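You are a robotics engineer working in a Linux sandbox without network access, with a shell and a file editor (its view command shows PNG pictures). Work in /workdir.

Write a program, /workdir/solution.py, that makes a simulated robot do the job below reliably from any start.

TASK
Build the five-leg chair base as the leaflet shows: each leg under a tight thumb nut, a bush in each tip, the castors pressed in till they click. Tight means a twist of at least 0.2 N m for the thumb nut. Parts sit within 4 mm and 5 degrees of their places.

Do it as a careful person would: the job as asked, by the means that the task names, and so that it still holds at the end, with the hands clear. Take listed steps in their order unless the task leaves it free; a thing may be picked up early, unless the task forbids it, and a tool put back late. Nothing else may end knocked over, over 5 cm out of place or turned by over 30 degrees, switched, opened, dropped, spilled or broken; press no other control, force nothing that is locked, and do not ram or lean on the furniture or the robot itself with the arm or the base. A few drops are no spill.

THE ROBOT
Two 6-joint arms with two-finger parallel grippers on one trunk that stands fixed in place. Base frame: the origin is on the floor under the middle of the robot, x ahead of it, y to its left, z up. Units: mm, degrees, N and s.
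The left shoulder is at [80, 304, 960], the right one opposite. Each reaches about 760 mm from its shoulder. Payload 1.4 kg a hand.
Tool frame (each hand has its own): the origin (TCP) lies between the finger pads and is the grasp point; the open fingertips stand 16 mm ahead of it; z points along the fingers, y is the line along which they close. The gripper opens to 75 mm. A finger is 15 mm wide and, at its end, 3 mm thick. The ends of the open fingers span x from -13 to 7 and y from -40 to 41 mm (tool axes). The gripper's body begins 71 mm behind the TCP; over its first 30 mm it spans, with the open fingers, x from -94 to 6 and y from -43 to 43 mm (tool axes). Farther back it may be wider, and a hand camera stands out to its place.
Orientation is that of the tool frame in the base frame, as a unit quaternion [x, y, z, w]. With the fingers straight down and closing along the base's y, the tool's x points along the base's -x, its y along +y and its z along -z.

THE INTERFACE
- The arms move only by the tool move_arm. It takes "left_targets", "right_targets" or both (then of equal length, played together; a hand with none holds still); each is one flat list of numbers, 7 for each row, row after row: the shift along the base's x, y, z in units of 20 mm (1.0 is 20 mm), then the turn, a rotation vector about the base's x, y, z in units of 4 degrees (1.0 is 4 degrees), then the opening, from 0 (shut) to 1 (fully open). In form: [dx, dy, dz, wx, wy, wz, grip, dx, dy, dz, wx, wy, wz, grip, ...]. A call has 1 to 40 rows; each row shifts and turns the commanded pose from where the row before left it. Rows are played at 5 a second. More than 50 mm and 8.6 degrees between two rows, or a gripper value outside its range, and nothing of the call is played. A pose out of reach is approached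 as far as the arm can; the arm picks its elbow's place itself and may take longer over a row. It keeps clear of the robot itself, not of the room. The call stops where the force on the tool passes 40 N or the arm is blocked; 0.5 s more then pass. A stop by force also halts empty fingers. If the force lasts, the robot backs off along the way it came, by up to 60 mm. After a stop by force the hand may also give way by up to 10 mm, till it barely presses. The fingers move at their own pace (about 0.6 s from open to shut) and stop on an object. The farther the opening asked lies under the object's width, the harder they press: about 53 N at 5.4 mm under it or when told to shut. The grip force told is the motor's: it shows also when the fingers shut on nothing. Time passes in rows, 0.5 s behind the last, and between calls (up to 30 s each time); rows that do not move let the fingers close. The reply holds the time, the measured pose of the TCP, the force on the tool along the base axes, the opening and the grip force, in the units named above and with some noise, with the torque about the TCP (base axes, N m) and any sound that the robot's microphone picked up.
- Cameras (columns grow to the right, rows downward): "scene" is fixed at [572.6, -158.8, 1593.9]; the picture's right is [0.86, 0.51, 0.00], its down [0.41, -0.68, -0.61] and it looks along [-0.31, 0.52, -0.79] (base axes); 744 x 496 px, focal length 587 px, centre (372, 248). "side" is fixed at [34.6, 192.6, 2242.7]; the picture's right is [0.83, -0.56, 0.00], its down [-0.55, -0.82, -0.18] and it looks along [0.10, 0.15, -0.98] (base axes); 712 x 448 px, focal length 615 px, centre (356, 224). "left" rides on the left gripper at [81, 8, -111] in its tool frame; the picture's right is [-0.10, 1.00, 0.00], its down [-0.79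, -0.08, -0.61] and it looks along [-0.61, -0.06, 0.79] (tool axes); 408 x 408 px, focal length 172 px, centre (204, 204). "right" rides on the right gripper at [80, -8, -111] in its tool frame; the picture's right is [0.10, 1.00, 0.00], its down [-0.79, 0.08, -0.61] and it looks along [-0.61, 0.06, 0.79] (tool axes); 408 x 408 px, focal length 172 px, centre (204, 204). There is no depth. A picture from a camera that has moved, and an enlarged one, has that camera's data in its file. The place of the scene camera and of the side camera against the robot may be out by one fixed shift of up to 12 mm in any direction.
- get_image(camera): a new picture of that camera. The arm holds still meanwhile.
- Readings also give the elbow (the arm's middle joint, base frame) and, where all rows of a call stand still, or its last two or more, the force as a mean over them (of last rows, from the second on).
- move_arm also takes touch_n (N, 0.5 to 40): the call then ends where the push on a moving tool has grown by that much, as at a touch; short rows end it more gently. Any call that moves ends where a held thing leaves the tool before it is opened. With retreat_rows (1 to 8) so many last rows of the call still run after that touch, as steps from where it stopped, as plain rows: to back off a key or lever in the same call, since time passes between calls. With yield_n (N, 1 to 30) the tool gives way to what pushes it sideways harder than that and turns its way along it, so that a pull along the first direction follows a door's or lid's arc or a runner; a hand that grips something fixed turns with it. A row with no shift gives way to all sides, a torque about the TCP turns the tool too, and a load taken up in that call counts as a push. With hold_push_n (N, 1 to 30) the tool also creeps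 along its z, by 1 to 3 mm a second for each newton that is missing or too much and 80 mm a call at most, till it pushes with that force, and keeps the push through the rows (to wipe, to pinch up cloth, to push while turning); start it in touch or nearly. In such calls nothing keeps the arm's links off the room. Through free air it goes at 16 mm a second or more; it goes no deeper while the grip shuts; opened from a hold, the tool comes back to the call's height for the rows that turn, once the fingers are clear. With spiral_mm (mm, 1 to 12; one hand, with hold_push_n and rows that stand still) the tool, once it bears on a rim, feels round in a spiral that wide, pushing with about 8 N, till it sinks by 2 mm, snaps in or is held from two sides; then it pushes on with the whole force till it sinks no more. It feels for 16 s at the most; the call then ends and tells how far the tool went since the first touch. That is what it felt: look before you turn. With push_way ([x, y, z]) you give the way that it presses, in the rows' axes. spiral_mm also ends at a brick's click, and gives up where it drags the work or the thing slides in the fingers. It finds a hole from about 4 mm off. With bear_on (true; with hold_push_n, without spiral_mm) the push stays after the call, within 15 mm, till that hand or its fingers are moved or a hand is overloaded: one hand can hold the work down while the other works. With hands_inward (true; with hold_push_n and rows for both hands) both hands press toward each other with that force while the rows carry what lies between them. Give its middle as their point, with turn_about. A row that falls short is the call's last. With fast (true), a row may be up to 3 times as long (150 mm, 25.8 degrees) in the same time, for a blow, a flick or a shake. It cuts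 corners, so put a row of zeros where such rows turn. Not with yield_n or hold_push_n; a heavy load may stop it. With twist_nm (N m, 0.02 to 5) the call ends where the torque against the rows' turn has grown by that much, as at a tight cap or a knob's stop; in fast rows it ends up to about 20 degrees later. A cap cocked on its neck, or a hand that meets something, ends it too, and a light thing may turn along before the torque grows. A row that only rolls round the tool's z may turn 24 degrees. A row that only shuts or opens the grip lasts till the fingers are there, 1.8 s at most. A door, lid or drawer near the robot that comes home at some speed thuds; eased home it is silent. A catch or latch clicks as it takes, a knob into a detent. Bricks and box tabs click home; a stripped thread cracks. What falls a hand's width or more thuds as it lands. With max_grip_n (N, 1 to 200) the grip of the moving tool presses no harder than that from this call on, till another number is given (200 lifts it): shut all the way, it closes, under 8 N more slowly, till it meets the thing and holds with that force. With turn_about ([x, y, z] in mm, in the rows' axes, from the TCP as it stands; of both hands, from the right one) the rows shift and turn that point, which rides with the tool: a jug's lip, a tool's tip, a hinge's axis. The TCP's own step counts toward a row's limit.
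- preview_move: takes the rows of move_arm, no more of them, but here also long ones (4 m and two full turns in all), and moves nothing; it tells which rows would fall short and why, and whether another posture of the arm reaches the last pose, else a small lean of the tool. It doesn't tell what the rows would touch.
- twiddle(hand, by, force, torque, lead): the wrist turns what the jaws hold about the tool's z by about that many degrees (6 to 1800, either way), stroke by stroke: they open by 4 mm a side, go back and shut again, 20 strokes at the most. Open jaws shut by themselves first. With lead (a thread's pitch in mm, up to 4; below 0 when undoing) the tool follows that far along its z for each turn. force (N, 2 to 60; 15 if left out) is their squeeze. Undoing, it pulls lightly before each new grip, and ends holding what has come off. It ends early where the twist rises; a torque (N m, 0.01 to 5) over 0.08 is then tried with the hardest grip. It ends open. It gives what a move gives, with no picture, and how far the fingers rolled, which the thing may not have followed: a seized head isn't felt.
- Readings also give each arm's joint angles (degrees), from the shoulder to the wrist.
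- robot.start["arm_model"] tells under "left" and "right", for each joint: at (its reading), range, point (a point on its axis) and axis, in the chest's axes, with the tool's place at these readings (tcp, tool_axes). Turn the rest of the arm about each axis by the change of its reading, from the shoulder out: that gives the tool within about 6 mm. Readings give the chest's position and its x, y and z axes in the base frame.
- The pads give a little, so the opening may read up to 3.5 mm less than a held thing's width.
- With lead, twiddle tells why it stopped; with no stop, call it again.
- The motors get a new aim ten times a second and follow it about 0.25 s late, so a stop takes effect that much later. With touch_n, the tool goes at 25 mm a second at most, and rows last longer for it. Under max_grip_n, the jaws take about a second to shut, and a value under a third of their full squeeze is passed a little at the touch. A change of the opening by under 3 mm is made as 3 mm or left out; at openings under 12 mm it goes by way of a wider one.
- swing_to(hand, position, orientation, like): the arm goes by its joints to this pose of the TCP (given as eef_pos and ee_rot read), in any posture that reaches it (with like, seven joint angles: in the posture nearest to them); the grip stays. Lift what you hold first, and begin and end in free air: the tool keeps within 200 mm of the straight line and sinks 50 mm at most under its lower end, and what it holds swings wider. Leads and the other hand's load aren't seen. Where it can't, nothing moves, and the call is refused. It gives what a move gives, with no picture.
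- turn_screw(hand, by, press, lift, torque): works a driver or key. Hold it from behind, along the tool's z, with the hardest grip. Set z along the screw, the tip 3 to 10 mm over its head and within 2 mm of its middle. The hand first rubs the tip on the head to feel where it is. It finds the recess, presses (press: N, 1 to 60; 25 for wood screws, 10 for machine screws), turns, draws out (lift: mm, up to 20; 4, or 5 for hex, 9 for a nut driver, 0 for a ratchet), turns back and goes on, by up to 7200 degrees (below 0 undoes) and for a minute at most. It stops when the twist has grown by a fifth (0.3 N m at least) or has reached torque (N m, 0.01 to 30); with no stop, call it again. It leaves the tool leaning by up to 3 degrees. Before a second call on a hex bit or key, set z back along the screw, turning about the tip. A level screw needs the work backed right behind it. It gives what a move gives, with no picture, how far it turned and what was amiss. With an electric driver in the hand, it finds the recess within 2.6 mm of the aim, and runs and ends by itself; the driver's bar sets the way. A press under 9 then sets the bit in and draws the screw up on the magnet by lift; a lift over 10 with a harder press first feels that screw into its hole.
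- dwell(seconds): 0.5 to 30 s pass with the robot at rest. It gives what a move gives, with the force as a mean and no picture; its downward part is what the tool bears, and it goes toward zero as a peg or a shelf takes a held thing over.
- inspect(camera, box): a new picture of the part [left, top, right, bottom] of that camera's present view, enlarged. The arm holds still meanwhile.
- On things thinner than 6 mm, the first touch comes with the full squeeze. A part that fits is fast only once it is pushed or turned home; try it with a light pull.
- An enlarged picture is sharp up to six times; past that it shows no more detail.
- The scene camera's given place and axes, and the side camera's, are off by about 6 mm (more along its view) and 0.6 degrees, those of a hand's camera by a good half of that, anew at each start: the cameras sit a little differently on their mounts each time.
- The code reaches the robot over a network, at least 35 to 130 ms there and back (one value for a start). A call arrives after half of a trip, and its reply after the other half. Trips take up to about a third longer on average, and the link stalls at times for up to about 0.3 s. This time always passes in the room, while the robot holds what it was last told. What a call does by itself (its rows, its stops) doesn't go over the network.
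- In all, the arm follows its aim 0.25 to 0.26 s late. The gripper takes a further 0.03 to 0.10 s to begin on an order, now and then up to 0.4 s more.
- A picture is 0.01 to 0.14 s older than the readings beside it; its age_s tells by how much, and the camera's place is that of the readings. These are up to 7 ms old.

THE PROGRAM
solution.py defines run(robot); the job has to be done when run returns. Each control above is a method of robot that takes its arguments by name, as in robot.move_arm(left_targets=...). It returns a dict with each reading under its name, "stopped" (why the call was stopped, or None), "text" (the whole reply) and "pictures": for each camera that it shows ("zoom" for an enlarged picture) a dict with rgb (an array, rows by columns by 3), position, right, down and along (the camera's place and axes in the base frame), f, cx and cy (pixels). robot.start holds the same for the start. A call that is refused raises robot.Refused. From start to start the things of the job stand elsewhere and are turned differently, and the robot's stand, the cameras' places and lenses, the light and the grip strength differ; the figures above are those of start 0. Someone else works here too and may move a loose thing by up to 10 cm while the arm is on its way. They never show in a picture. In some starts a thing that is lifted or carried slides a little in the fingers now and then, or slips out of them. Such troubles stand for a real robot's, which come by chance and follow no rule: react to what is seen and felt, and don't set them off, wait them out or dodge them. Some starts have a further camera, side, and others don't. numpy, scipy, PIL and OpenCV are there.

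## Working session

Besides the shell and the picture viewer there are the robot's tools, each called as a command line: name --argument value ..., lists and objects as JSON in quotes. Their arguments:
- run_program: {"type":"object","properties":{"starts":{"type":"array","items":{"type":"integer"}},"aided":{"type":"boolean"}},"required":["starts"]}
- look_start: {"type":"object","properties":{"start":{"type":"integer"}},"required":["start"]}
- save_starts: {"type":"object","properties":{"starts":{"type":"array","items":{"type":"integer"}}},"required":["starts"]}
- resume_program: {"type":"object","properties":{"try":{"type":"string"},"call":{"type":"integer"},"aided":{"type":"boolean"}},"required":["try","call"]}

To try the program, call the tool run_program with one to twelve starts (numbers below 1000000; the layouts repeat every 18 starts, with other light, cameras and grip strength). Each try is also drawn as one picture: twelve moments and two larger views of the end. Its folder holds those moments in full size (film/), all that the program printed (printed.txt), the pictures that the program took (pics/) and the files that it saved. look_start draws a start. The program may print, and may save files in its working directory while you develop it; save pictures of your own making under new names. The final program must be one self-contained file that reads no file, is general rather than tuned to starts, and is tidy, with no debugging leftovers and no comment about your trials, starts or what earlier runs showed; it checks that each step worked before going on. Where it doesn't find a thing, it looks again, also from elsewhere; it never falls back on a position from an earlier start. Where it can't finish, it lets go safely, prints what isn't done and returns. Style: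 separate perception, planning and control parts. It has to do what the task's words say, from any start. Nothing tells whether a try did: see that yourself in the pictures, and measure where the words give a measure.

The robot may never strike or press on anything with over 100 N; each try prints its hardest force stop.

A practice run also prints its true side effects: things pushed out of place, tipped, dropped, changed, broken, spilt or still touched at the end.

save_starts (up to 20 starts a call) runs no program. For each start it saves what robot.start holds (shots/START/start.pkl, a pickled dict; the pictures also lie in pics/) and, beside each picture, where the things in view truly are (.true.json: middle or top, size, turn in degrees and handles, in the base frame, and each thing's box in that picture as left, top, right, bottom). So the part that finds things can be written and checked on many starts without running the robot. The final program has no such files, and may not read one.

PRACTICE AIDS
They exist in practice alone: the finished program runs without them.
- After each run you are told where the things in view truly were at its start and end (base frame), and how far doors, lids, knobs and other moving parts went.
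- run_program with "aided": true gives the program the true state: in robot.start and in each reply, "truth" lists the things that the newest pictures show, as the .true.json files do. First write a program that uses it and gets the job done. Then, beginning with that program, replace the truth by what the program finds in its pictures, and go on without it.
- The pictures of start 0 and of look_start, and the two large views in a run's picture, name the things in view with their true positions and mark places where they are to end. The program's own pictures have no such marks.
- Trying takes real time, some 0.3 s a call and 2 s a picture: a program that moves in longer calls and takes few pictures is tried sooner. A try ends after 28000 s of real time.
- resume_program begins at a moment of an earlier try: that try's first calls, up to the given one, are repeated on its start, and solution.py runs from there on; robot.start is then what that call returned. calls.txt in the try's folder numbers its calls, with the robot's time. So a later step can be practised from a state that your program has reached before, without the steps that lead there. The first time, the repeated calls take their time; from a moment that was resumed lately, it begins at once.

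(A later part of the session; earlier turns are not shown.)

```bash
cd /workdir && cat m/40_parts.py m/45_scene.py m/50_space.py
```

```text
# =============================================================================
# Perception: finding and telling apart the loose parts
# =============================================================================

ORDER = ("leg", "nut", "bush", "castor")
ROUND = ("nut", "bush")
MIDDLES = {"leg": np.array([0, 0, 11.0]), "nut": np.array([0, 0, 11.0]), "bush": np.array([0, 0, 19.0]),
           "castor": CASTOR_AXLE}
SIZES = {"leg": 90.0, "nut": 15.0, "bush": 20.0, "castor": 50.0}       # of a ball round the middle
# The ways in which a part can lie, as a turn and the height of its middle; the handiest comes first.
RESTS = {kind: np.array([shift(z=height) @ turn @ shift(*-MIDDLES[kind]) for turn, height in ways])
         for kind, ways in {
             "leg": [(turn_x(0), 11), (turn_x(90), 13.2), (turn_x(180), 11), (turn_x(270), 13.2)],
             "nut": [(turn_x(0), 11), (turn_y(90), 13.3), (turn_x(180), 5)],
             "bush": [(turn_x(0), 19), (turn_y(77.3), 12.3), (turn_x(180), 3)],
             "castor": [(turn_y(47.3), 26), (turn_y(-88), 25.6), (turn_x(90), 24.4), (turn_x(-90), 24.4)]}.items()}


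def middle(part):
    return transform(part.pose, MIDDLES[part.kind])


def best_views(views, place):
    """Up to four views, each of another camera, that show the surroundings of a place best."""
    ring = place + transform(turn_z(np.arange(0, 360, 30.0))[:, None], [[15, 0, 0], [35, 0, 15]]).reshape(-1, 3)
    rated = [(view.shows(view.project(ring)).mean(), view) for view in views]
    chosen = {}
    for share, view in sorted(rated, key=lambda entry: -entry[0] ** 3 * entry[1].scale(place)):
        if share > 0.6 and len(chosen) < 4:
            chosen.setdefault(view.camera, view)
    return list(chosen.values())


def rate_poses(views, shape, poses, offsets, tolerance):
    """How well a shape's edges agree with the views, for each pose shifted by each offset."""
    scores = np.zeros((len(poses), len(offsets)))
    place = transform(poses, shape.points[::16]).mean((0, 1))
    every = 1 + (len(poses) > 20)
    for view in views:
        if not view.shows(view.project(place)):
            continue
        eyes = transform(inverse(poses), view.camera.position)
        points, tangents = shape.edges(eyes)
        owners, edges = np.indices(points.shape[:2])[:, :, ::every].reshape(2, -1)
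        points = points[owners, edges]
        shown = ~blocked(points + CHAMFER_DEPTH * unit(eyes[owners] - points), eyes[owners], shape.solids)
        owners, points, tangents = owners[shown], points[shown], tangents[edges[shown]]
        pixels, _, normals = edge_normals(view, transform(poses[owners], points[:, None])[:, 0],
                                          (poses[owners, :3, :3] @ tangents[..., None])[..., 0])
        responses = view.responses(int(np.clip(round(tolerance * view.scale(place)), 3, 15)))
        rows, columns = responses.shape[1:]
        layers = np.round(heading(normals) / 22.5).astype(int) % 8
        cells = layers * rows * columns + np.floor(pixels).astype(int) @ [1, columns]
        steps = np.round(view.project(place + offsets) - view.project(place)).astype(int) @ [1, columns]
        values = responses.take(cells[:, None] + steps, mode="clip").astype(np.float32) - 0.15
        values[~view.shows(pixels)] = 0
        scores += every * np.add.reduceat(values, np.searchsorted(owners, np.arange(len(poses))))
    return scores


def best_rated(views, kind, poses, offsets, bonus=0.0):
    """The pose, shifted by one of the offsets, at which a part agrees best with the views."""
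    scores = rate_poses(views, SHAPES[kind], poses, offsets, 2.5) + bonus
    pose, offset = np.unravel_index(scores.argmax(), scores.shape)
    return shift(*offsets[offset]) @ poses[pose]


def stands(kind, pose):
    """Whether a round part has its axis upright, so that its heading does not matter."""
    return kind in ROUND and abs(pose[2, 2]) > 0.99


def spun(kind, rest, step):
    return turn_z(np.arange(0, 1 if stands(kind, rest) else 360, step)) @ rest


def fit_part(views, kind, pose, freedom, screens):
    """A part fitted from a first guess, with its support; its merit is what it explains less what it lacks."""
    part = Body(kind, pose)
    reach = np.clip(3 * max(view.scale(part.position) for view in views), 4, 10)
    fit = Fit(views, [part], {part: freedom}, (reach, 0.7 * reach, 0.5 * reach, 2, 2), screens)
    above_clutter = rate_poses(views, part.shape, part.pose[None], np.zeros((1, 3)), 3.0)[0, 0]
    part.merit, part.support = (fit.hits[part] - 0.4 * fit.seen[part] + above_clutter) / len(views), fit.support()
    return part


def ways_to_lie(kind):
    """Stacks of poses in which a thing may lie round a spot on the floor; a leg has one end there."""
    if kind == "wheels":
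        return [shift(z=25 + 10 * np.sin(np.radians(2 * lean))) @ turn_z(np.arange(0, span, step)) @ turn_x(lean)
                for lean, span, step in ((0, 180, 15), (15, 360, 15), (35, 360, 20), (72, 360, 45), (90, 1, 1))]
    ends, step = ((-69, 69), 5) if kind == "leg" else ((0,), 15)
    return [np.concatenate([spun(kind, shift(end) @ rest, step) for end in ends]) for rest in RESTS[kind]]


def guesses(views, kind, place, reach, floor):
    """The best pose, with its rating, for each way in which a thing can lie on the floor round this place."""
    step = max(reach / 7, 1.5)
    x, y = grid(*[np.arange(-reach, reach + 0.1, step)] * 2)
    spots = place + np.c_[x, y, 0 * x]
    margins = (2, 22) if kind == "wheels" else (2,)
    offsets = np.unique(np.concatenate([np.c_[x, y, floor.top(spots, m) - place[2]] for m in margins]), axis=0)
    found = []
    for poses in ways_to_lie(kind):
        scores = rate_poses(views, SHAPES[kind], shift(*place) @ poses, offsets, max(3.0, step))
        pose, offset = np.unravel_index(scores.argmax(), scores.shape)
        found.append((scores.max() / len(views), shift(*place + offsets[offset]) @ poses[pose]))
    return sorted(found, key=lambda guess: -guess[0])


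def most_telling(parts):
    return max(parts, key=lambda part: part.merit, default=None)


def could_lie(poses, screens):
    """Which poses of a castor have its stem neither buried nor in the air with nothing under it."""
    solids = [solid for body in screens for solid in body.solids()]
    stems = transform(poses, [[0, 0, 3 - CASTOR_STEM], [0, 0, -5], [0, 0, 15]])
    over_axle = stems[:, 0, 2] - transform(poses, CASTOR_AXLE)[:, 2]
    borne = (abs(poses[:, 2, 1]) > 0.6) | (abs(over_axle + 19) < 12) | inside(stems, solids, 9).any(1)
    return borne & ~inside(stems[:, :2], solids, -3.5).any(1)


def castor_on(views, wheels, screens):
    """The castor that has its wheels at this pose, by a search for its stem all round the axle."""
    spin, flip = grid(np.arange(0, 360, 6.0), np.array([0, 180]))
    poses = wheels @ turn_y(spin) @ turn_z(flip) @ shift(*-CASTOR_AXLE)
    scores = rate_poses(views, SHAPES["castor"], poses, np.zeros((1, 3)), 3.0)[:, 0]
    scores += 15 * len(views) * could_lie(poses, screens)
    return most_telling(fit_part(views, "castor", poses[k], loosely(2, 3), screens) for k in np.argsort(-scores)[:3])


def best_guess(views, kind, poses, screens):
    """Fits guesses as lying just so, and the best of them also as leaning, and returns the best part."""
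    if kind == "wheels":
        wheels = most_telling(fit_part(views, kind, pose, loosely(5, 10), screens) for pose in poses)
        wheels = fit_part(views, kind, wheels.pose, loosely(4, 8), screens)
        return castor_on(views, wheels.pose, screens) if wheels.support > 0.4 else wheels
    part = most_telling(fit_part(views, kind, pose, sliding(4, 0 if stands(kind, pose) else 8), screens)
                        for pose in poses)
    if 0.25 < part.support < 0.88:
        leaning = fit_part(views, kind, part.pose, loosely(4, 8), screens)
        if leaning.support > part.support + 0.07 and leaning.merit > 1.1 * part.merit:
            return leaning
    return part


def believable(part, screens):
    """Whether a fitted part shows well enough, and not where another is."""
    others = [solid for body in screens if body.kind in ORDER for solid in body.solids()]
    return (part.kind in ORDER and part.support > (0.6 if part.kind == "leg" else 0.5) and part.merit > 22
            and inside(part.points(), others, 1).mean() < 0.2)


def identify(views, place, floor, screens, again=True):
    """The part that shows round a place on the floor, or None; a doubtful one is sought again round itself."""
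    rated = {thing: guesses(views, thing, place, 32 if thing == "wheels" else 14, floor)
             for thing in ("leg", "nut", "bush", "wheels")}
    enough = max(0.5 * max(found[0][0] for found in rated.values()), 14)
    parts = [best_guess(views, thing, [pose for score, pose in found[:3] if score > 0.75 * found[0][0]], screens)
             for thing, found in rated.items() if found[0][0] > enough]
    best = most_telling(parts)
    if again and best and best.kind in ROUND and 0.4 < best.support < 0.72:
        parts.append(identify(views, np.r_[middle(best)[:2], place[2]], floor, screens, False))
    return most_telling(part for part in parts if part and believable(part, screens))


def refit(views, part, screens):
    """A known part fitted anew, as it lay or, if that tells clearly more, shifted or with its stem elsewhere."""
    if part.kind == "castor":
        found = fit_part(views, "castor", part.pose, np.diag([4, 4, 1, 2, 2, 6]), screens)
        if part.pose[2, 2] > 0.97:
            return found
        other = castor_on(views, found.pose @ shift(*CASTOR_AXLE), screens)
        return other if other.merit > found.merit + 15 and could_lie(other.pose[None], screens)[0] else found
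    found = best_guess(views, part.kind, [part.pose], screens)
    if found.support > 0.75:
        return found
    x, y = grid(*[np.arange(-14, 14.1, 2.0)] * 2)
    poses = about_upright(middle(part), np.arange(-9, 10, 3.0)) @ part.pose
    shifted = best_rated(views, part.kind, poses, np.c_[x, y, 0 * x])
    return most_telling([found, best_guess(views, part.kind, [shifted], screens)])


def held_part(views, kind, tool, holds, screens):
    """The part in the fingers, from guesses at its pose in the tool frame; if they fit badly, from a search."""
    def fitted(hold, spreads):
        pose = tool @ hold
        for some in (views[:1], views[1:] if kind != "leg" else views)[:len(views)]:
            part = fit_part(some, kind, pose, hinged(pinch, pose[:3, 3], spreads), screens)
            pose = part.pose
        return part

    pinch = tool @ shift(z=10)
    part = most_telling(fitted(hold, [1.5, 1, 1, 0.5, 1.5, 0.5]) for hold in holds)
    if part.support > 0.7:
        return part
    x, z = grid(*[np.arange(-12, 12.1, 2.0)] * 2)
    spins = np.arange(-180, 180, 6.0) if kind != "leg" else np.arange(-30, 31, 2.0)
    poses = pinch @ turn_y(spins) @ inverse(pinch) @ tool @ holds[0]
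    pose = best_rated(views[1:] or views, kind, poses, np.c_[x, 0 * x, z] @ tool[:3, :3].T, -abs(spins[:, None]) / 15)
    other = fitted(inverse(tool) @ pose, [3, 1.5, 3, 3, 5, 3])
    return other if other.merit > part.merit + 10 else part


def racked_castor(views, hole, screens):
    """The castor that stands in the rack's hole at this place, or None."""
    poses = shift(*hole - UP) @ turn_z(np.arange(0, 360, 6.0)) @ turn_y(2)
    scores = rate_poses(views, SHAPES["castor"], poses, np.zeros((1, 3)), 3.0)
    part = fit_part(views, "castor", poses[scores.argmax()], np.diag([0.3, 0.3, 0.1, 1, 1, 6]), screens)
    return part if believable(part, screens) and part.support > 0.55 and length(part.position - hole) < 4 else None


def pegged_bush(views, peg, screens):
    """The bush that stands on the peg at this place, or None."""
    part = fit_part(views, "bush", shift(*peg), sliding(2, 0), screens)
    return part if believable(part, screens) and part.support > 0.6 and length(part.position - peg) < 3 else None


def solid_corners(solid):
    pose, half, is_round = solid
    angles = np.radians(np.arange(15, 360, 30) if is_round else np.arange(45, 360, 90))
    ring = np.c_[np.cos(angles), np.sin(angles)] * (1.03 if is_round else np.sqrt(2))
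    return transform(pose, np.array([(x, y, z) for x, y in ring for z in (-1, 1)]) * half)


def stir(views, places, solids):
    """How much the views show at each place of edges that run all ways and are not those of the solids."""
    total, count = np.zeros(len(places)), np.zeros(len(places))
    for view in views:
        if view.shows(view.project(places)).mean() < 0.02:
            continue
        covered = view.hidden.copy()
        for solid in solids:
            view.cover(covered, solid_corners(solid), 3)
        across, down = view.slopes()
        products = [(a * b).sum(2) for a, b in ((across, across), (across, down), (down, down))]
        power = products[0] + products[2] + 1e-9
        weight = np.clip((np.sqrt(power) - 0.02) / 0.04, 0, 1) * (covered == 0) / power
        xx, xy, yy = (cv2.GaussianBlur(product * weight, (0, 0), 8 * view.scale(places.mean(0)))
                      for product in products)
        pixels = view.project(places)
        clear = view.shows(pixels) & (view.sample(covered, pixels[None])[0] == 0)
        weaker_way = (xx + yy) / 2 - np.hypot((xx - yy) / 2, xy)
        total += clear * np.sqrt(np.maximum(view.sample(weaker_way, pixels[None])[0], 0))
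        count += clear
    return total / (count + 0.3)


def find_parts(views, scene, centre, half, thorough=False):
    """Finds anew the loose parts in a square round the centre; if thorough, also faint ones and those on the hub."""
    square = inverse(shift(*centre) @ turn_z(heading(scene.board.pose[:3, 0])))
    for part in [part for part in scene.loose if abs(transform(square, middle(part))[:2]).max() < half]:
        near = best_views(views, middle(part))
        if near and scene.place_under(part.kind, part.pose) is None:
            scene.loose.remove(part)
            part = refit(near, part, scene.bodies())
            if believable(part, scene.bodies()) and part.support > 0.62:
                scene.loose.append(part)
    for homes, finder in ((RACK_HOLES, racked_castor), (PEGS, pegged_bush)):
        for home in transform(scene.board.pose, homes):
            near = abs(transform(square, home)[:2]).max() < half + 20 and best_views(views, home)
            part = near and finder(near, home, scene.bodies())
            scene.loose += [part] if part else []
    x, y = grid(*[np.arange(-half - 12, half + 12.1, 3.0)] * 2)
    places = transform(inverse(square), np.c_[x, y, 0 * x])
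    floor = Relief(scene.level - BOARD_THICKNESS).plus([scene.board] + scene.assembly() * thorough)
    places[:, 2] = floor.top(places)
    on_board = transform(inverse(scene.board.pose), places)
    untried, signs = (on_board[:, 0] > -BOARD_HALF[0] - 45) & (on_board[:, 1] < BOARD_HALF[1] + 12), None
    for _ in range(30):
        if signs is None:
            known = [scene.mount, scene.leaflet, *scene.loose] + scene.assembly() * (not thorough)
            solids = scene.board.solids()[1:] + [solid for body in known for solid in body.solids()]
            signs = stir(views, places + 14 * UP, solids)
        best = (signs * untried).argmax()
        if signs[best] * untried[best] < (0.15 if thorough else 0.27):
            return
        untried &= length(places - places[best]) > 20
        near = best_views(views, places[best])
        part = near and identify(near, places[best], floor, scene.bodies())
        if part:
            scene.loose.append(part)
            signs = None


# =============================================================================
# Perception: what is known of the work place
# =============================================================================

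PLACES = range(5)
SPOKES = turn_z(72.0 * np.array(PLACES))
BEARERS = {"leg": (), "nut": (), "bush": ("leg",), "castor": ("leg", "bush")}
# The point of a part that meets the stud or enters the hole first.
TIPS = {"leg": np.array([LEG_HOLE, 0, 0]), "nut": np.zeros(3), "bush": np.zeros(3), "castor": -CASTOR_STEM * UP}
# How far above its seat a part meets the stud or the rim.
ENTRY = {"leg": STUD_TOP - CHANNEL_FLOOR, "nut": STUD_TOP - CHANNEL_FLOOR - LEG_HEIGHT, "bush": BUSH_BODY,
         "castor": CASTOR_STEM}
# How far a part in its seat may be shifted along and turned about the axes at its tip.
PLAY = {"leg": [0.7, 0.7, 1, 0.5, 0.5, 1.5], "nut": [0.6, 0.6, 2, 0.5, 0.5, 0], "bush": [0.6, 0.6, 2, 1, 1, 0],
        "castor": [0.6, 0.6, 2, 1, 1, 5]}


class Scene:
    """The fixtures, the parts that lie about, and those that are fitted (by kind and place)."""

    def __init__(self, board, hub, leaflet):
        self.board, self.hub, self.leaflet = board, hub, leaflet
        self.mount = Body("mount", np.eye(4))
        self.loose, self.fitted = [], {}
        self.fast = set()           # the nuts that were felt tight and the castors that clicked
        self.surveyed = False
        self.settle()

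    @property
    def level(self):
        return self.board.position[2]

    def settle(self):
        """Maps the things that do not move."""
        self.ground = Relief(self.level - BOARD_THICKNESS).plus(
            [self.board, self.leaflet, self.mount, Body("offside", self.board.pose)])

    def assembly(self):
        return [self.hub, *self.fitted.values()]

    def bodies(self):
        return [self.board, *self.assembly(), *self.loose]

    def relief(self, without=()):
        """The heights of all but the given bodies; before the survey, all lies under a blanket."""
        relief = self.ground.plus([body for body in self.assembly() + self.loose if body not in without])
        if not self.surveyed:
            relief.heights = np.maximum(relief.heights, self.level + 90)
        return relief

    def seat(self, kind, place):
        """The pose in which a part of this kind is to end at that place."""
        spoke = self.hub.pose @ SPOKES[place]
        if kind == "leg":
            return spoke @ shift(STUD_RADIUS - LEG_HOLE, 0, CHANNEL_FLOOR)
        if kind == "nut":
            return spoke @ shift(STUD_RADIUS, 0, CHANNEL_FLOOR + LEG_HEIGHT)
        if kind == "bush":
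            return self.fitted["leg", place].pose @ shift(LEG_SOCKET, 0, LEG_HEIGHT - BUSH_BODY)
        return shift(*self.fitted["bush", place].position + BUSH_HEIGHT * UP) @ turn_z(heading(spoke[:3, 0]))

    def offset(self, kind, place, pose):
        """Where the tip of a part with this pose is, from where it is to end."""
        return transform(pose, TIPS[kind]) - transform(self.seat(kind, place), TIPS[kind])

    def is_home(self, kind, place, pose):
        turn = difference(pose, self.seat(kind, place))[3:5 if kind in ROUND else 6]
        return length(self.offset(kind, place, pose)) < 2.6 and length(turn) < 3.5

    def could_sit(self, part, place):
        """Whether the pose of a fitted leg or bush lies within the play of its seat."""
        swing = difference(part.pose, self.seat(part.kind, place))[5] * (part.kind == "leg")
        return length(self.offset(part.kind, place, part.pose)) < 1.8 and abs(swing) < 2

    def fit(self, part, place):
        """Notes a part as fitted; a leg keeps the slight swing about its stud with which it was seen."""
        seat = self.seat(part.kind, place)
        swing = np.clip(difference(part.pose, seat)[5], -1.5, 1.5) * (part.kind == "leg")
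        part.pose = about_upright(transform(seat, TIPS[part.kind]), swing) @ seat
        self.fitted[part.kind, place] = part

    def place_under(self, kind, pose):
        """The open place in whose seat a part with this pose stands, if there is one."""
        for place in self.open_places(kind):
            offset = self.offset(kind, place, pose)
            if length(offset[:2]) < 3.5 and offset[2] < ENTRY[kind] + 2 and pose[2, 2] > 0.97:
                return place
        return None

    def overhangs(self, hubs):
        """How far each socket lies beyond the board's edge, for one or many poses of the hub."""
        sockets = transform(inverse(self.board.pose) @ hubs, transform(SPOKES, [SOCKET_RADIUS, 0, 0]))
        return (abs(sockets[..., :2]) - BOARD_HALF).max(-1)

    def open_places(self, kind):
        """The places that lack a part of this kind and have what must be there before it."""
        before = ORDER[:ORDER.index(kind)]
        return [place for place in PLACES if (kind, place) not in self.fitted
                and all((other, place) in self.fitted for other in before)]

    def missing(self, kind):
        """How many parts of this kind are nowhere known."""
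        return len(PLACES) - sum(body.kind == kind for body in self.bodies())

    def supply(self, kind):
        """The loose parts of a kind; of too many, the most clearly seen."""
        parts = sorted((part for part in self.loose if part.kind == kind), key=lambda part: -part.merit)
        return parts[:len(parts) + self.missing(kind)]

    def drop_phantoms(self):
        """Forgets faintly seen parts of which there would be too many."""
        self.loose = [part for part in self.loose if part.support > 0.72 or part in self.supply(part.kind)]

    def carry(self, motion, but=()):
        """Moves the hub and all that is fitted to it."""
        for body in self.assembly():
            if body not in but:
                body.pose = motion @ body.pose


def occupant(views, scene, kind, place):
    """The part of this kind that best explains the views of a seat, be it home or not."""
    seat = scene.seat(kind, place)
    tip, poses = transform(seat, TIPS[kind]), seat[None]
    if kind == "leg":
        yaw, pitch = grid(np.arange(-30, 31, 3.0), np.arange(0, 10, 3.0))
        poses = about_upright(tip, yaw) @ seat @ shift(LEG_SOCKET) @ turn_y(pitch) @ shift(-LEG_SOCKET)
    if kind == "castor":
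        poses = about_upright(tip, np.arange(0, 360, 6.0)) @ seat
    rough = best_rated(views[1:] or views, kind, poses, np.outer(np.arange(0, ENTRY[kind] + 1, 1.5), UP))
    home, other = (fit_part(views if kind == "leg" else views[1:] or views, kind, pose,
                            hinged(pose @ shift(*TIPS[kind]), pose[:3, 3], PLAY[kind]), scene.bodies())
                   for pose in (seat, rough))
    return other if other.merit > home.merit + 6 else home


# =============================================================================
# Planning: free space and routes
# =============================================================================

class Relief:
    """The height of whatever stands at each place of a grid."""

    CELL, CORNER, SIZE = 2.0, np.array([-400.0, -800.0]), np.array([700, 1000])

    def __init__(self, heights):
        self.heights = np.broadcast_to(np.float32(heights), self.SIZE).copy()
        self._widened = {}

    def _cells(self, points):
        return np.clip(np.round((points[..., :2] - self.CORNER) / self.CELL), 0, self.SIZE - 1).astype(int)

    def plus(self, bodies):
        relief = Relief(self.heights)
        for solid in (solid for body in bodies for solid in body.solids()):
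            middle, reach = solid[0][:3, 3], abs(solid[0][:3, :3]) @ solid[1]
            low, high = self._cells(middle - reach), self._cells(middle + reach) + 1
            rows, columns = grid(np.arange(low[0], high[0]), np.arange(low[1], high[1]))
            starts = np.c_[self.CORNER + self.CELL * np.c_[rows, columns], np.zeros(len(rows))]
            enter, leave = crossing(solid, starts, np.tile(UP, (len(rows), 1)))
            relief.heights[rows, columns] = np.maximum(relief.heights[rows, columns], leave * (leave > enter))
        return relief

    def top(self, points, margin=0):
        """The greatest height within margin of each point."""
        if margin not in self._widened:
            across = 2 * int(margin / self.CELL) + 1
            disc = cv2.getStructuringElement(cv2.MORPH_ELLIPSE, (across, across))
            self._widened[margin] = cv2.dilate(self.heights, disc)
        cells = self._cells(points)
        return self._widened[margin][cells[..., 0], cells[..., 1]]

    def gap(self, poses, points, margin):
        """How far the points, at each of the poses, are above all within margin of them."""
        placed = transform(poses, points)
        return (placed[..., 2] - self.top(placed, margin)).min(-1)


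def joint_line(start, goal, step=6.5):
    count = int(abs(goal - start).max() / step) + 1
    return start + np.linspace(0, 1, count + 1)[1:, None] * (goal - start)


def one_way_down(side, joints, point, drop):
    """Turns of the joints, none of them small, that together take a point on the tool straight down by drop."""
    wanted, freedom = np.array([0.7, 1.7, 1.7, 0.0, 0.0, 1.2]), np.array([0.01, 1, 1, 20, 20, 0.01])
    slopes = jacobian(side, joints, point)[:3]
    return wanted + freedom * (slopes.T @ np.linalg.solve(slopes * freedom @ slopes.T, -drop * UP - slopes @ wanted))


def raised(errors, tool, heights):
    """The poses that high over a tool pose, each drawn in as far as it takes not to stretch the elbow more."""
    inward = unit((shoulder(errors.side) - tool[:3, 3]) * [1, 1, 0])
    tools = shift(z=np.asarray(heights))[..., None, :, :] @ shift(*np.outer(inward, np.arange(0, 60, 1.5))) @ tool
    elbows = np.minimum(errors.joints_for(tools)[..., 2], min(errors.joints_for(tool)[2], STRETCHED))
    return np.take_along_axis(tools, elbows.argmax(-1)[..., None, None, None], -3)[..., 0, :, :]


def plan_route(errors, start, goal, points, relief):
    """Joint readings that take the hand (its points, tool frame) up, across and down, no higher than needed."""
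    def rise(joints, height):
        tool = errors.links(joints)[-1]
        lift = height - transform(tool, points)[:, 2].min()
        if lift < 3:
            return joints[None]
        lifts = np.linspace(0, lift, int(lift / 22) + 2)[1:]
        return np.r_[[joints], within_limits(errors.joints_for(raised(errors, tool, lifts)))]

    for height in relief.heights.min() + np.arange(40, 320, 20):
        up, down = rise(start, height), rise(goal, height)[::-1]
        for via in (down[0], np.r_[up[-1, 0], down[0, 1:]], np.r_[down[0, 0], up[-1, 1:]]):
            dense = np.r_[joint_line(up[-1], via, 2), joint_line(via, down[0], 2)]
            if relief.gap(errors.links(dense)[-1], points, 20).min() > 14:
                return np.r_[up[1:], joint_line(up[-1], via), joint_line(via, down[0]), down[1:]]
    raise Trouble("there is no free way for the arm")


def hand_pose(side, reach, swing, height, roll=0.0, tilt=0.0, tilt_way=0.0):
    """A tool pose by its place round the shoulder; the fingers tilt outward, or tilt_way from that."""
    foot = shoulder(side) * [1, 1, 0]
    return (shift(*foot) @ turn_z(swing) @ shift(reach, 0, height) @ turn_z(tilt_way) @ turn_y(-tilt)
            @ turn_z(roll - tilt_way) @ FINGERS_DOWN)
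```

```bash
cd /workdir && cat m/55_grasps.py
```

```text
# =============================================================================
# Planning: grasps, and the chain of picks and puts that brings a part to its seat
# =============================================================================

class Grasps:
    """Ways to pinch a kind of part: poses of the tool in its frame, all round some closing lines.

    A line is a frame whose y runs between the pads, the width there, how far ahead
    of the TCP it may lie between the fingers (the best first), and a cost.
    """

    PAD_MIDDLE = -1.5

    def __init__(self, kind, lines):
        rows = []
        for (frame, width, aheads, cost), flip in itertools.product(lines, (0, 180)):
            points = np.r_[finger_points(width + 4), hand_points("left", width + 4)]
            for rank, ahead in enumerate(aheads):
                pinch = np.array([self.PAD_MIDDLE, 0, ahead])
                poses = frame @ turn_y(np.arange(0, 360, 10.0)) @ turn_z(flip) @ shift(*-pinch)
                clear = ~inside(transform(poses, points), SHAPES[kind].solids, 1.4).any(1)
                rows += [(pose, pinch, width, cost + 1.2 * rank) for pose in poses[clear]]
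        self.poses, self.pinches, self.widths, self.costs = (np.array(column) for column in zip(*rows))


# A leg is best held near its hole, where a catch on the stud has no lever to turn it in the fingers.
GRASPS = {
    "leg": Grasps("leg", [(shift(-42, 0, 13.5), 24.8, (14,), 0)]
                  + [(shift(x, 0, 11) @ turn_x(roll), width, (11, 16), cost)
                     for x, cost in ((-20, 5), (10, 14), (40, 18)) for roll, width in ((0, 24.8), (90, 22))]),
    "nut": Grasps("nut", [(shift(z=11), 26.2, (9, 12, 14.5), 0)]),
    "bush": Grasps("bush", [(shift(z=19), 24.1, (9.5, 12.5), 0), (shift(z=6), 16.7, (11,), 3)]),
    "castor": Grasps("castor", [(shift(*CASTOR_AXLE) @ shift(-14), 48.6, (8,), 0),
                                (shift(*CASTOR_AXLE), 48.6, (8, 15), 1)]
                     + [(shift(*CASTOR_AXLE) @ shift(y=y) @ turn_y(-spin) @ turn_z(90), 50, (10,), 4)
                        for y in (-17, 17) for spin in (0, 47, -88)])}
RELEASE = {"leg": 6.0, "nut": 0.0, "bush": 8.0, "castor": 0.0}      # from this height a part drops home by itself
STROKE = 95.0               # a nut is turned from this roll of the hand to its opposite
PRESSING_TILT = 33.0        # of the hand, at most
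REGRASP_COST, HOPELESS = 12.0, 150.0


def hand_roll(side, tools):
    """How far tools that point down are turned from having the camera toward the shoulder."""
    return wrap(heading(-tools[..., :3, 0]) - heading(tools[..., :3, 3] - shoulder(side)))


def reach_costs(arm, tools):
    """How awkward tool poses are for the arm; infinite where it does not reach them."""
    joints = arm.errors.joints_for(tools)
    room = np.minimum(joints - JOINT_LOW, JOINT_HIGH - joints)
    strain = (np.maximum(1 - room / [10, 15, 28, 15, 35, 12], 0) ** 2).sum(-1)
    strain += 5 * np.maximum(1 - room[..., 2] / 12, 0) ** 2
    tilt, lean = angle_between(tools[..., :3, 2], -UP), joints[..., 4] - 90
    return np.where((room >= 0).all(-1), 3 * strain + (tilt / 40) ** 2 + (lean / 50) ** 2, np.inf)


def clearance_costs(side, tools, opening, relief):
    """How cramped the hand is at tool poses; infinite where it would touch something."""
    fingers, hand = finger_points(opening), hand_points(side, opening)
    costs = np.where(relief.gap(tools, fingers, 2) > 1.2, 0.0, np.inf)
    for points, margin, height, cost in ((hand, 4, 3, np.inf), (fingers, 4, 2, 3), (fingers, 8, 2, 1),
                                         (hand, 8, 7, 4), (hand, 16, 12, 1.5)):
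        left = np.flatnonzero(np.isfinite(costs))
        costs[left] += np.where(relief.gap(tools[left], points, margin) > height, 0, cost)
    return costs


def pose_costs(arm, tools, openings, relief):
    """The cost of putting the tool at each of any array of poses."""
    shape, openings = tools.shape[:-2], np.broadcast_to(openings, tools.shape[:-2]).ravel()
    tools, costs = tools.reshape(-1, 4, 4), np.full(len(openings), np.inf)
    near = np.flatnonzero((tools[:, 2, 2] < -0.37) & (length(tools[:, :3, 3] - shoulder(arm.side)) < 790))
    for some in np.array_split(near, len(near) // 4000 + 1):
        costs[some] = reach_costs(arm, tools[some])
        some = some[np.isfinite(costs[some])]
        for opening in np.unique(openings[some]):
            alike = some[openings[some] == opening]
            costs[alike] += clearance_costs(arm.side, tools[alike], opening, relief)
    return costs.reshape(shape)


def lookout(arm, point, distance, aside, relief):
    """A tool pose from which the hand's camera sees the point clear of the fingers, at an angle aside; or None."""
    slant, roll, share = grid(np.arange(-12, 55, 6.0), np.arange(-90, 91, 45.0), np.array([1, 0.85, 0.7]))
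    tools = (shift(*point) @ turn_z(heading(point - shoulder(arm.side))) @ turn_y(-slant) @ turn_x(aside)
             @ shift(z=distance * share) @ turn_z(roll) @ turn_y(12) @ FINGERS_DOWN @ shift(-80, 0, 111))
    costs = reach_costs(arm, tools) + (slant / 30) ** 2 + abs(roll) / 60 + 15 * (1 - share)
    costs[relief.gap(tools, np.r_[finger_points(FULL_OPENING), hand_points(arm.side, FULL_OPENING)], 25) < 20] = np.inf
    return tools[costs.argmin()] if np.isfinite(costs.min()) else None


def twins(part):
    """The poses that a part may be said to have: all those round its axis, if it is round."""
    if part.kind not in ROUND:
        return part.pose[None]
    upward = part.pose[2, :3]
    return part.pose @ turn_z(heading(upward) * (abs(upward[2]) < 0.9) + np.arange(0, 360, 15.0))


def free_spots(scene, relief, kind):
    """Places on the board with room round them: some that both arms reach, and some by the left one."""
    x, y = grid(*[np.arange(-half + 32, half - 31, 12.0) for half in BOARD_HALF])
    places = transform(scene.board.pose, np.c_[x, y, 0 * x])
    radii = np.array([length((places - shoulder(side))[:, :2]) for side in MIRROR])
    least = 36 if kind == "castor" else 24
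    cramped = sum(relief.top(places, margin) > scene.level + 1 for margin in (least + 12, least + 28))
    spots = []
    for remoteness, count in ((radii.max(0), 7 * (kind != "leg")), (abs(radii[0] - 380), 3 + 5 * (kind == "leg"))):
        ranks = np.where(relief.top(places, least) > scene.level + 1, np.inf, remoteness + 35 * cramped)
        for _ in range(count):
            if np.isfinite(ranks.min()):
                spots.append(places[ranks.argmin()])
                ranks[length(places - spots[-1]) < 40 + 30 * (kind == "leg")] = np.inf
    return spots


# For a kind and a way of lying: turns by which a part may be let go askew, to topple into that way.
TOPPLES = {("leg", 0): [turn_x(-28), turn_x(28)], ("castor", 0): [turn_y(-32)],
           ("nut", 0): [turn_y(20)], ("nut", 1): [turn_y(12)], ("bush", 1): [turn_y(15), turn_y(30), turn_y(-20)]}


def stagings(scene, relief, kind, rests):
    """Poses in which a part can be put down, the numbers of the states they lead to, and which are askew."""
    shape, yaws, rows = SHAPES[kind], turn_z(np.arange(0, 360, 15.0)), []
    points = shape.edges(np.array([0, 0, 500.0]))[0][::3]
    for spot, number in itertools.product(free_spots(scene, relief, kind), rests):
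        rest, first = RESTS[kind][number], len(rows)
        poses = shift(*spot) @ yaws @ rest
        under = relief.top(transform(poses, points), 10)
        roomy = (under < scene.level + 1).all(1) & ((under < scene.level - 1).mean(1) < 0.15)
        for yaw, pose in zip(yaws[roomy], poses[roomy]):
            state = first if stands(kind, rest) else len(rows)
            rows.append((pose, state, False))
            for topple in TOPPLES.get((kind, number), []) * (len(rests) > 2):
                askew = topple @ rest
                askew[:3, 3] += transform(rest, MIDDLES[kind]) - transform(askew, MIDDLES[kind])
                askew[2, 3] += 3 - transform(askew, points)[:, 2].min()
                rows.append((shift(*spot) @ yaw @ askew, state, True))
    poses, states, askew = zip(*rows) if rows else ((), (), ())
    return np.reshape(poses, (-1, 4, 4)), np.array(states, int), np.array(askew, bool)


class Pick:
    """A planned pick: the tool's pose, the opening, and the part's pose in the tool frame once the pads bear."""

    def __init__(self, planner, cost, arm, part, pose, number, skew, opening):
        grasps = GRASPS[part.kind]
        self.planner, self.cost, self.arm, self.part, self.opening = planner, cost, arm, part, opening
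        self.pinch, self.width = grasps.pinches[number], grasps.widths[number]
        self.hold, self.twin = inverse(grasps.poses[number]), inverse(part.pose) @ pose
        self.tools = (pose @ grasps.poses[number] @ shift(*self.pinch) @ skew @ shift(*-self.pinch))[None]


class Planner:
    """Finds by value iteration what it costs to get a part of one kind from each grasp to an open seat.

    With no open seat the aim is only to get it out of the way. A wide planner also
    tries the unusual ways of lying. A part that has been begun stays in its seat.
    """

    # Turns of the hand about its x and z away from a true grasp; the part gives way to the pads.
    SKEWS = {False: ([0], [0]), True: ([-20, -12, 0, 12, 20], [-30, -15, 0, 15, 30])}

    def __init__(self, scene, arms, kind, places, wide=False, begun=False):
        self.scene, self.arms, self.kind, self.begun, self.relief = scene, arms, kind, begun, scene.relief()
        rests = range(0 if begun else len(RESTS[kind]) if wide else 1 + (kind == "castor"))
        self.stagings, states, askew = stagings(scene, self.relief, kind, rests)
        swivels = np.arange(-90, 91, 15.0) if kind == "castor" and not begun else np.zeros(1)
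        self.spins = np.arange(0, 360, 15.0) if kind in ROUND else swivels
        self.places = np.repeat(places, len(self.spins)).tolist()
        self.seats = np.reshape([scene.seat(kind, place) @ turn_z(self.spins) for place in places], (-1, 4, 4))
        grasps = GRASPS[kind]
        seat = {arm: self._seat_costs(arm, grasps.poses, grasps.widths).min(0, initial=np.inf) for arm in arms}
        put = {arm: self._put_costs(arm, grasps.poses, grasps.widths) for arm in arms}
        self.onward = np.full(len(states), np.inf if places else 0.0) + 10 * askew
        for _ in range(5):
            self.holding = {arm: np.minimum(seat[arm], (put[arm] + self.onward[:, None]).min(0, initial=np.inf))
                            + grasps.costs for arm in arms}
            if places:
                picks = np.min([(put[arm] + self.holding[arm]).min(1) for arm in arms], 0)
                values = np.full(len(states), np.inf)
                np.minimum.at(values, states[~askew], picks[~askew])
                self.onward = REGRASP_COST + values[states] + 10 * askew

    def _put_costs(self, arm, grasps, widths):
        return pose_costs(arm, shift(z=0.5) @ self.stagings[:, None] @ grasps, widths + 16, self.relief)

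    def _seat_costs(self, arm, grasps, widths):
        kind, tools = self.kind, self.seats[:, None] @ grasps
        costs = pose_costs(arm, shift(z=RELEASE[kind]) @ tools, widths + 10, self.relief)
        left = np.isfinite(costs)
        costs[left] += reach_costs(arm, shift(z=ENTRY[kind] + 12) @ tools[left])
        costs += angle_between(abs(grasps[:, :3, 1]), np.array([0, 1.0, 0])) ** 2 / 20
        tilts, cameras = angle_between(grasps[:, :3, 2], -UP), transform(grasps, [80, 0, -111])
        costs += (tilts / 16) ** 2
        if kind == "nut":
            costs[:, tilts > 6] = np.inf
            return costs + abs(hand_roll(arm.side, tools) - STROKE) / 25
        if kind != "castor":
            return costs + 3 * (kind == "leg") * (cameras[:, 0] > 0)
        askew = (tilts / 16) ** 2 + (transform(grasps, 8 * UP)[:, 0] / 7) ** 2
        if self.begun:
            return costs + askew
        # The wheels must not hide the stem. A castor that goes in with an odd grasp is taken anew to be pressed.
        sight = heading((cameras - CASTOR_AXLE)[:, [2, 0]])
        costs += 25 * np.clip(np.minimum(sight + 18, 54 - sight) / 8, 0, 1)
        costs = costs.reshape(-1, len(self.spins), len(grasps))
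        pressing = np.where(np.isinf(costs[:, self.spins == 0]) | (tilts > PRESSING_TILT), REGRASP_COST, askew)
        return (costs + pressing + abs(self.spins[:, None]) / 25).reshape(-1, len(grasps))

    def best_pick(self, part, skewed=False, relief=None, failures=()):
        """The pick of this part that leads to a seat most cheaply, if there is one."""
        grasps, poses, best = GRASPS[self.kind], twins(part), None
        leans, rolls = grid(*map(np.array, self.SKEWS[skewed]))
        skews, skew_costs = turn_x(leans) @ turn_z(rolls), (leans / 9) ** 2 + (rolls / 14) ** 2
        for arm, (spare, cost) in itertools.product(self.arms, ((18, 0), (11, 2.5))):
            tilts = angle_between((poses[:, None] @ grasps.poses)[..., :3, 2], -UP)
            twin, number = np.nonzero(np.isfinite(self.holding[arm]) & (tilts < 72))
            tools = poses[twin] @ grasps.poses[number] @ shift(*grasps.pinches[number].T)
            slant = 90 - angle_between(tools[:, :3, 1], UP)
            tools = tools[:, None] @ skews @ shift(*-grasps.pinches[number].T)[:, None]
            openings = grasps.widths[number] + spare
            costs = pose_costs(arm, tools, openings[:, None], relief or self.relief) + skew_costs + cost
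            costs += (self.holding[arm][number] + (slant / 15) ** 2)[:, None]
            for failed in failures:
                costs += 15 * (abs(tools - failed)[..., :3, :] < [0.35, 0.35, 0.35, 15]).all((-1, -2))
            if costs.min(initial=np.inf) < (best.cost if best else HOPELESS):
                row, column = np.unravel_index(costs.argmin(), costs.shape)
                best = Pick(self, costs.min(), arm, part, poses[twin[row]], number[row], skews[column], openings[row])
        return best

    def destination(self, arm):
        """Where the arm best takes what it holds: the place (None for the board) and the part's pose there."""
        grasp, width = inverse(arm.hold)[None], np.array([arm.width])
        put, seat = self._put_costs(arm, grasp, width)[:, 0], self._seat_costs(arm, grasp, width)[:, 0]
        put = put + np.minimum(self.onward, 1e3)
        if seat.min(initial=np.inf) < put.min(initial=np.inf):
            return self.places[seat.argmin()], self.seats[seat.argmin()]
        return None, self.stagings[put.argmin()] if np.isfinite(put).any() else self._any_way_down(arm)

    def _any_way_down(self, arm):
        """A pose just over the board, or over where it came from, for a part that lies oddly in the fingers."""
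        spots = np.array([middle(arm.load), *free_spots(self.scene, self.relief, self.kind)])
        number, tilt, roll = grid(np.arange(len(spots)), np.arange(0, 61, 15.0), np.arange(-105, 106, 15.0))
        turns = turn_z(heading(spots[number] - shoulder(arm.side))) @ turn_y(-tilt) @ turn_z(roll) @ FINGERS_DOWN
        tools = shift(*(spots[number] - transform(turns @ arm.hold, MIDDLES[self.kind])).T) @ turns
        tools = np.r_[tools, [arm.load.pose @ inverse(arm.hold)]]
        points = np.r_[arm.points(), finger_points(arm.width + 16)]
        tools = shift(z=3 - self.relief.gap(tools, points, 5)) @ tools
        heights = transform(tools @ arm.hold, MIDDLES[self.kind])[:, 2]
        return tools[(reach_costs(arm, tools) + heights).argmin()] @ arm.hold


class Drag:
    """A planned pull with the edge of the shut fingertips on a part that is too far off for a pinch."""

    opening = 0.0
    NEEDLESS = 620.0        # nearer to a shoulder than this, no part is dragged

    def __init__(self, cost, arm, part, tools):
        self.cost, self.arm, self.part, self.tools = cost, arm, part, tools


def plan_drag(arms, part, relief):
    """The drag that brings the part nearest to an arm, if there is one; the relief is without the part."""
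    outline, drag = part.points(), None
    top = np.r_[middle(part)[:2], outline[:, 2].max()]
    arm = min(arms, key=lambda arm: length(top - shoulder(arm.side)))
    away = (top - shoulder(arm.side)) * [1, 1, 0]
    if length(away) < Drag.NEEDLESS:
        return None
    # Bearing a little beyond the part's middle keeps it from tipping toward the pull.
    away = unit(away)
    tilt, side, beyond = grid(np.arange(36, 68, 1.0), np.array([-1, 1]), np.arange(-4, 4.1, 2))
    tools = (shift(*(top + beyond[:, None] * away).T) @ turn_z(heading(away)) @ turn_y(-tilt) @ turn_z(90 * side)
             @ FINGERS_DOWN @ shift(-Grasps.PAD_MIDDLE, -3 * side, -FINGERTIP))
    costs = pose_costs(arm, tools, 0.0, relief) - 4 * beyond
    tools, costs = tools[np.isfinite(costs)], costs[np.isfinite(costs)]
    for turn, distance in itertools.product(np.arange(-75, 76, 15.0), (20, 35, 50)):
        moves = np.linspace(0, -distance, 4)[:, None] * transform(turn_z(turn), away)
        if len(tools) and relief.top(outline + moves[1:, None], 3).max() < outline[:, 2].min() + 3:
            paths = shift(*moves.T) @ tools[:, None]
            totals = costs + pose_costs(arm, paths[:, 1:], 0.0, relief).mean(1) + 0.4 * moves[-1] @ away
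            if totals.min() < (drag.cost if drag else np.inf):
                drag = Drag(totals.min(), arm, part, paths[totals.argmin()])
    return drag


def next_move(scene, planner, part, failures, depth=0):
    """The pick of a part, or else what has to come first: a drag, or the pick of a part that is in the way."""
    arms, others = planner.arms, [other for other in scene.loose if other is not part]
    move = planner.best_pick(part, True, None, failures)
    if move or depth > 2:
        return move
    wanted = planner.best_pick(part, True, scene.relief(without=others))
    drag = plan_drag(arms, part, scene.relief(without=[part]))
    if not wanted:
        wanted = plan_drag(arms, part, scene.relief(without=scene.loose))
        if drag and drag.cost < wanted.cost + 8:
            return drag
    if wanted:
        near = [other for other in others if length(other.position - part.position) < 300]
        clashing = [other for other in near if np.isinf(
            clearance_costs(wanted.arm.side, wanted.tools, wanted.opening, Relief(0.0).plus([other]))).any()]
        for other in sorted(clashing or near, key=lambda other: length(other.position - part.position))[:2]:
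            move = move or next_move(scene, Planner(scene, arms, other.kind, [], True), other, failures, depth + 1)
    return move or drag


def obstructs(part, kind, seat):
    """Whether a loose part lies where one of this kind comes down to a seat."""
    solids = [solid for height in (0, 15, 30) for solid in Body(kind, shift(z=height) @ seat).solids()]
    return inside(part.points(), solids, 1).mean() > 0.05


def choose_move(scene, arms, kind, places, failures):
    """What is best done next to fit a part of this kind at one of the places; the plain ways are tried first."""
    parts = scene.supply(kind)
    begun = [(part, place) for part in parts if (place := scene.place_under(kind, part.pose)) is not None]
    if begun:
        parts, places = [begun[0][0]], [begun[0][1]]
    for other in scene.loose * (not begun):
        if any(obstructs(other, kind, scene.seat(kind, place)) for place in places):
            if move := next_move(scene, Planner(scene, arms, other.kind, [], True), other, failures):
                return move
    for wide in (False, True):
        planner = Planner(scene, arms, kind, places, wide, bool(begun))
        for skewed in (False, True):
            picks = [pick for part in parts if (pick := planner.best_pick(part, skewed, None, failures))]
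            if picks:
                return min(picks, key=lambda pick: pick.cost)
    moves = (next_move(scene, planner, part, failures) for part in parts)
    return next((move for move in moves if move), None)


# =============================================================================
# Planning: where the hub has to stand
# =============================================================================

SAFE_OVERHANG = 25.0        # pressing on a socket farther beyond the board's edge would tip the jig


def hub_costs(scene, hubs):
    """How ill each of these poses of the hub suits the work that is left, which is mostly the left arm's."""
    def over(values, limit):
        return np.maximum(values - limit, 0)

    foot = transform(scene.mount.pose, shoulder("left"))
    studs, sockets = (length((transform(hubs, transform(SPOKES, [radius, 0, 0])) - foot)[..., :2])
                      for radius in (STUD_RADIUS, SOCKET_RADIUS))
    no_nut, no_castor = (np.array([(kind, place) not in scene.fitted for place in PLACES])
                         for kind in ("nut", "castor"))
    tipping = over(scene.overhangs(hubs), SAFE_OVERHANG - 12) * (1.0 if scene.fitted else 0.15)
    costs = over(studs, 460) @ no_nut + (over(sockets, 588) + over(190, sockets) + tipping) @ no_castor
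    wheels = transform(SPOKES, [(x, y, 0) for x in (150, 190, 230) for y in (-25, 0, 25)]).reshape(-1, 3)
    for margin, cost in ((4, 60), (12, 20), (22, 6)):
        costs += cost * (scene.ground.top(transform(hubs, wheels), margin) > scene.level + 58).any(1)
    return costs


def hub_goal(scene):
    """The shift that brings the hub to a clearly better place without sweeping anything along, or None."""
    moves = np.c_[(*grid(*[np.arange(-150, 151, 6.0)] * 2), np.zeros(51 ** 2))]
    costs = hub_costs(scene, shift(*moves.T) @ scene.hub.pose) + 0.05 * length(moves)
    others, outline = Relief(0.0).plus([scene.board, scene.leaflet, *scene.loose]), scene.hub.points()[::2]
    before = others.top(outline, 8) > scene.level + 3
    for share in (0.25, 0.5, 0.75, 1.0):
        touched = others.top(outline + share * moves[:, None], 8) > scene.level + 3
        costs += 8 * (touched & ~before).any(1)
    return moves[costs.argmin()] if costs[length(moves).argmin()] - costs.min() > 7 else None


def hub_grasp(scene, arm, way):
    """A tool pose and the width there for sliding the hub that way: at its ring or, once legs hide that, at a leg."""
    centre, legs = scene.hub.position, [scene.fitted["leg", place] for place in PLACES if ("nut", place) in scene.fast]
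    if legs:
        grasps, width = GRASPS["leg"], 24.8
        tools = np.concatenate([leg.pose @ grasps.poses[grasps.widths == width] for leg in legs])
        costs = abs(np.cross(tools[:, :3, 3] - centre, unit(way))[:, 2]) / 8 + (tools[:, 2, 3] - centre[2]) / 2
    else:
        tilt, roll, height = grid(np.arange(0, 41, 4.0), np.arange(-30, 31, 6.0), np.arange(42, 47, 1.0))
        tools = (shift(*centre) @ shift(z=height) @ turn_z(heading(centre - shoulder(arm.side)) + roll)
                 @ turn_y(-tilt) @ FINGERS_DOWN @ shift(-Grasps.PAD_MIDDLE, 0, -12))
        costs, width = 2 * height + abs(roll) / 15, 59.0
    costs += pose_costs(arm, tools, width + 11, scene.relief()) + reach_costs(arm, shift(*way) @ tools)
    if np.isinf(costs.min()):
        raise Trouble("the hub cannot be reached")
    return tools[costs.argmin()], width
```

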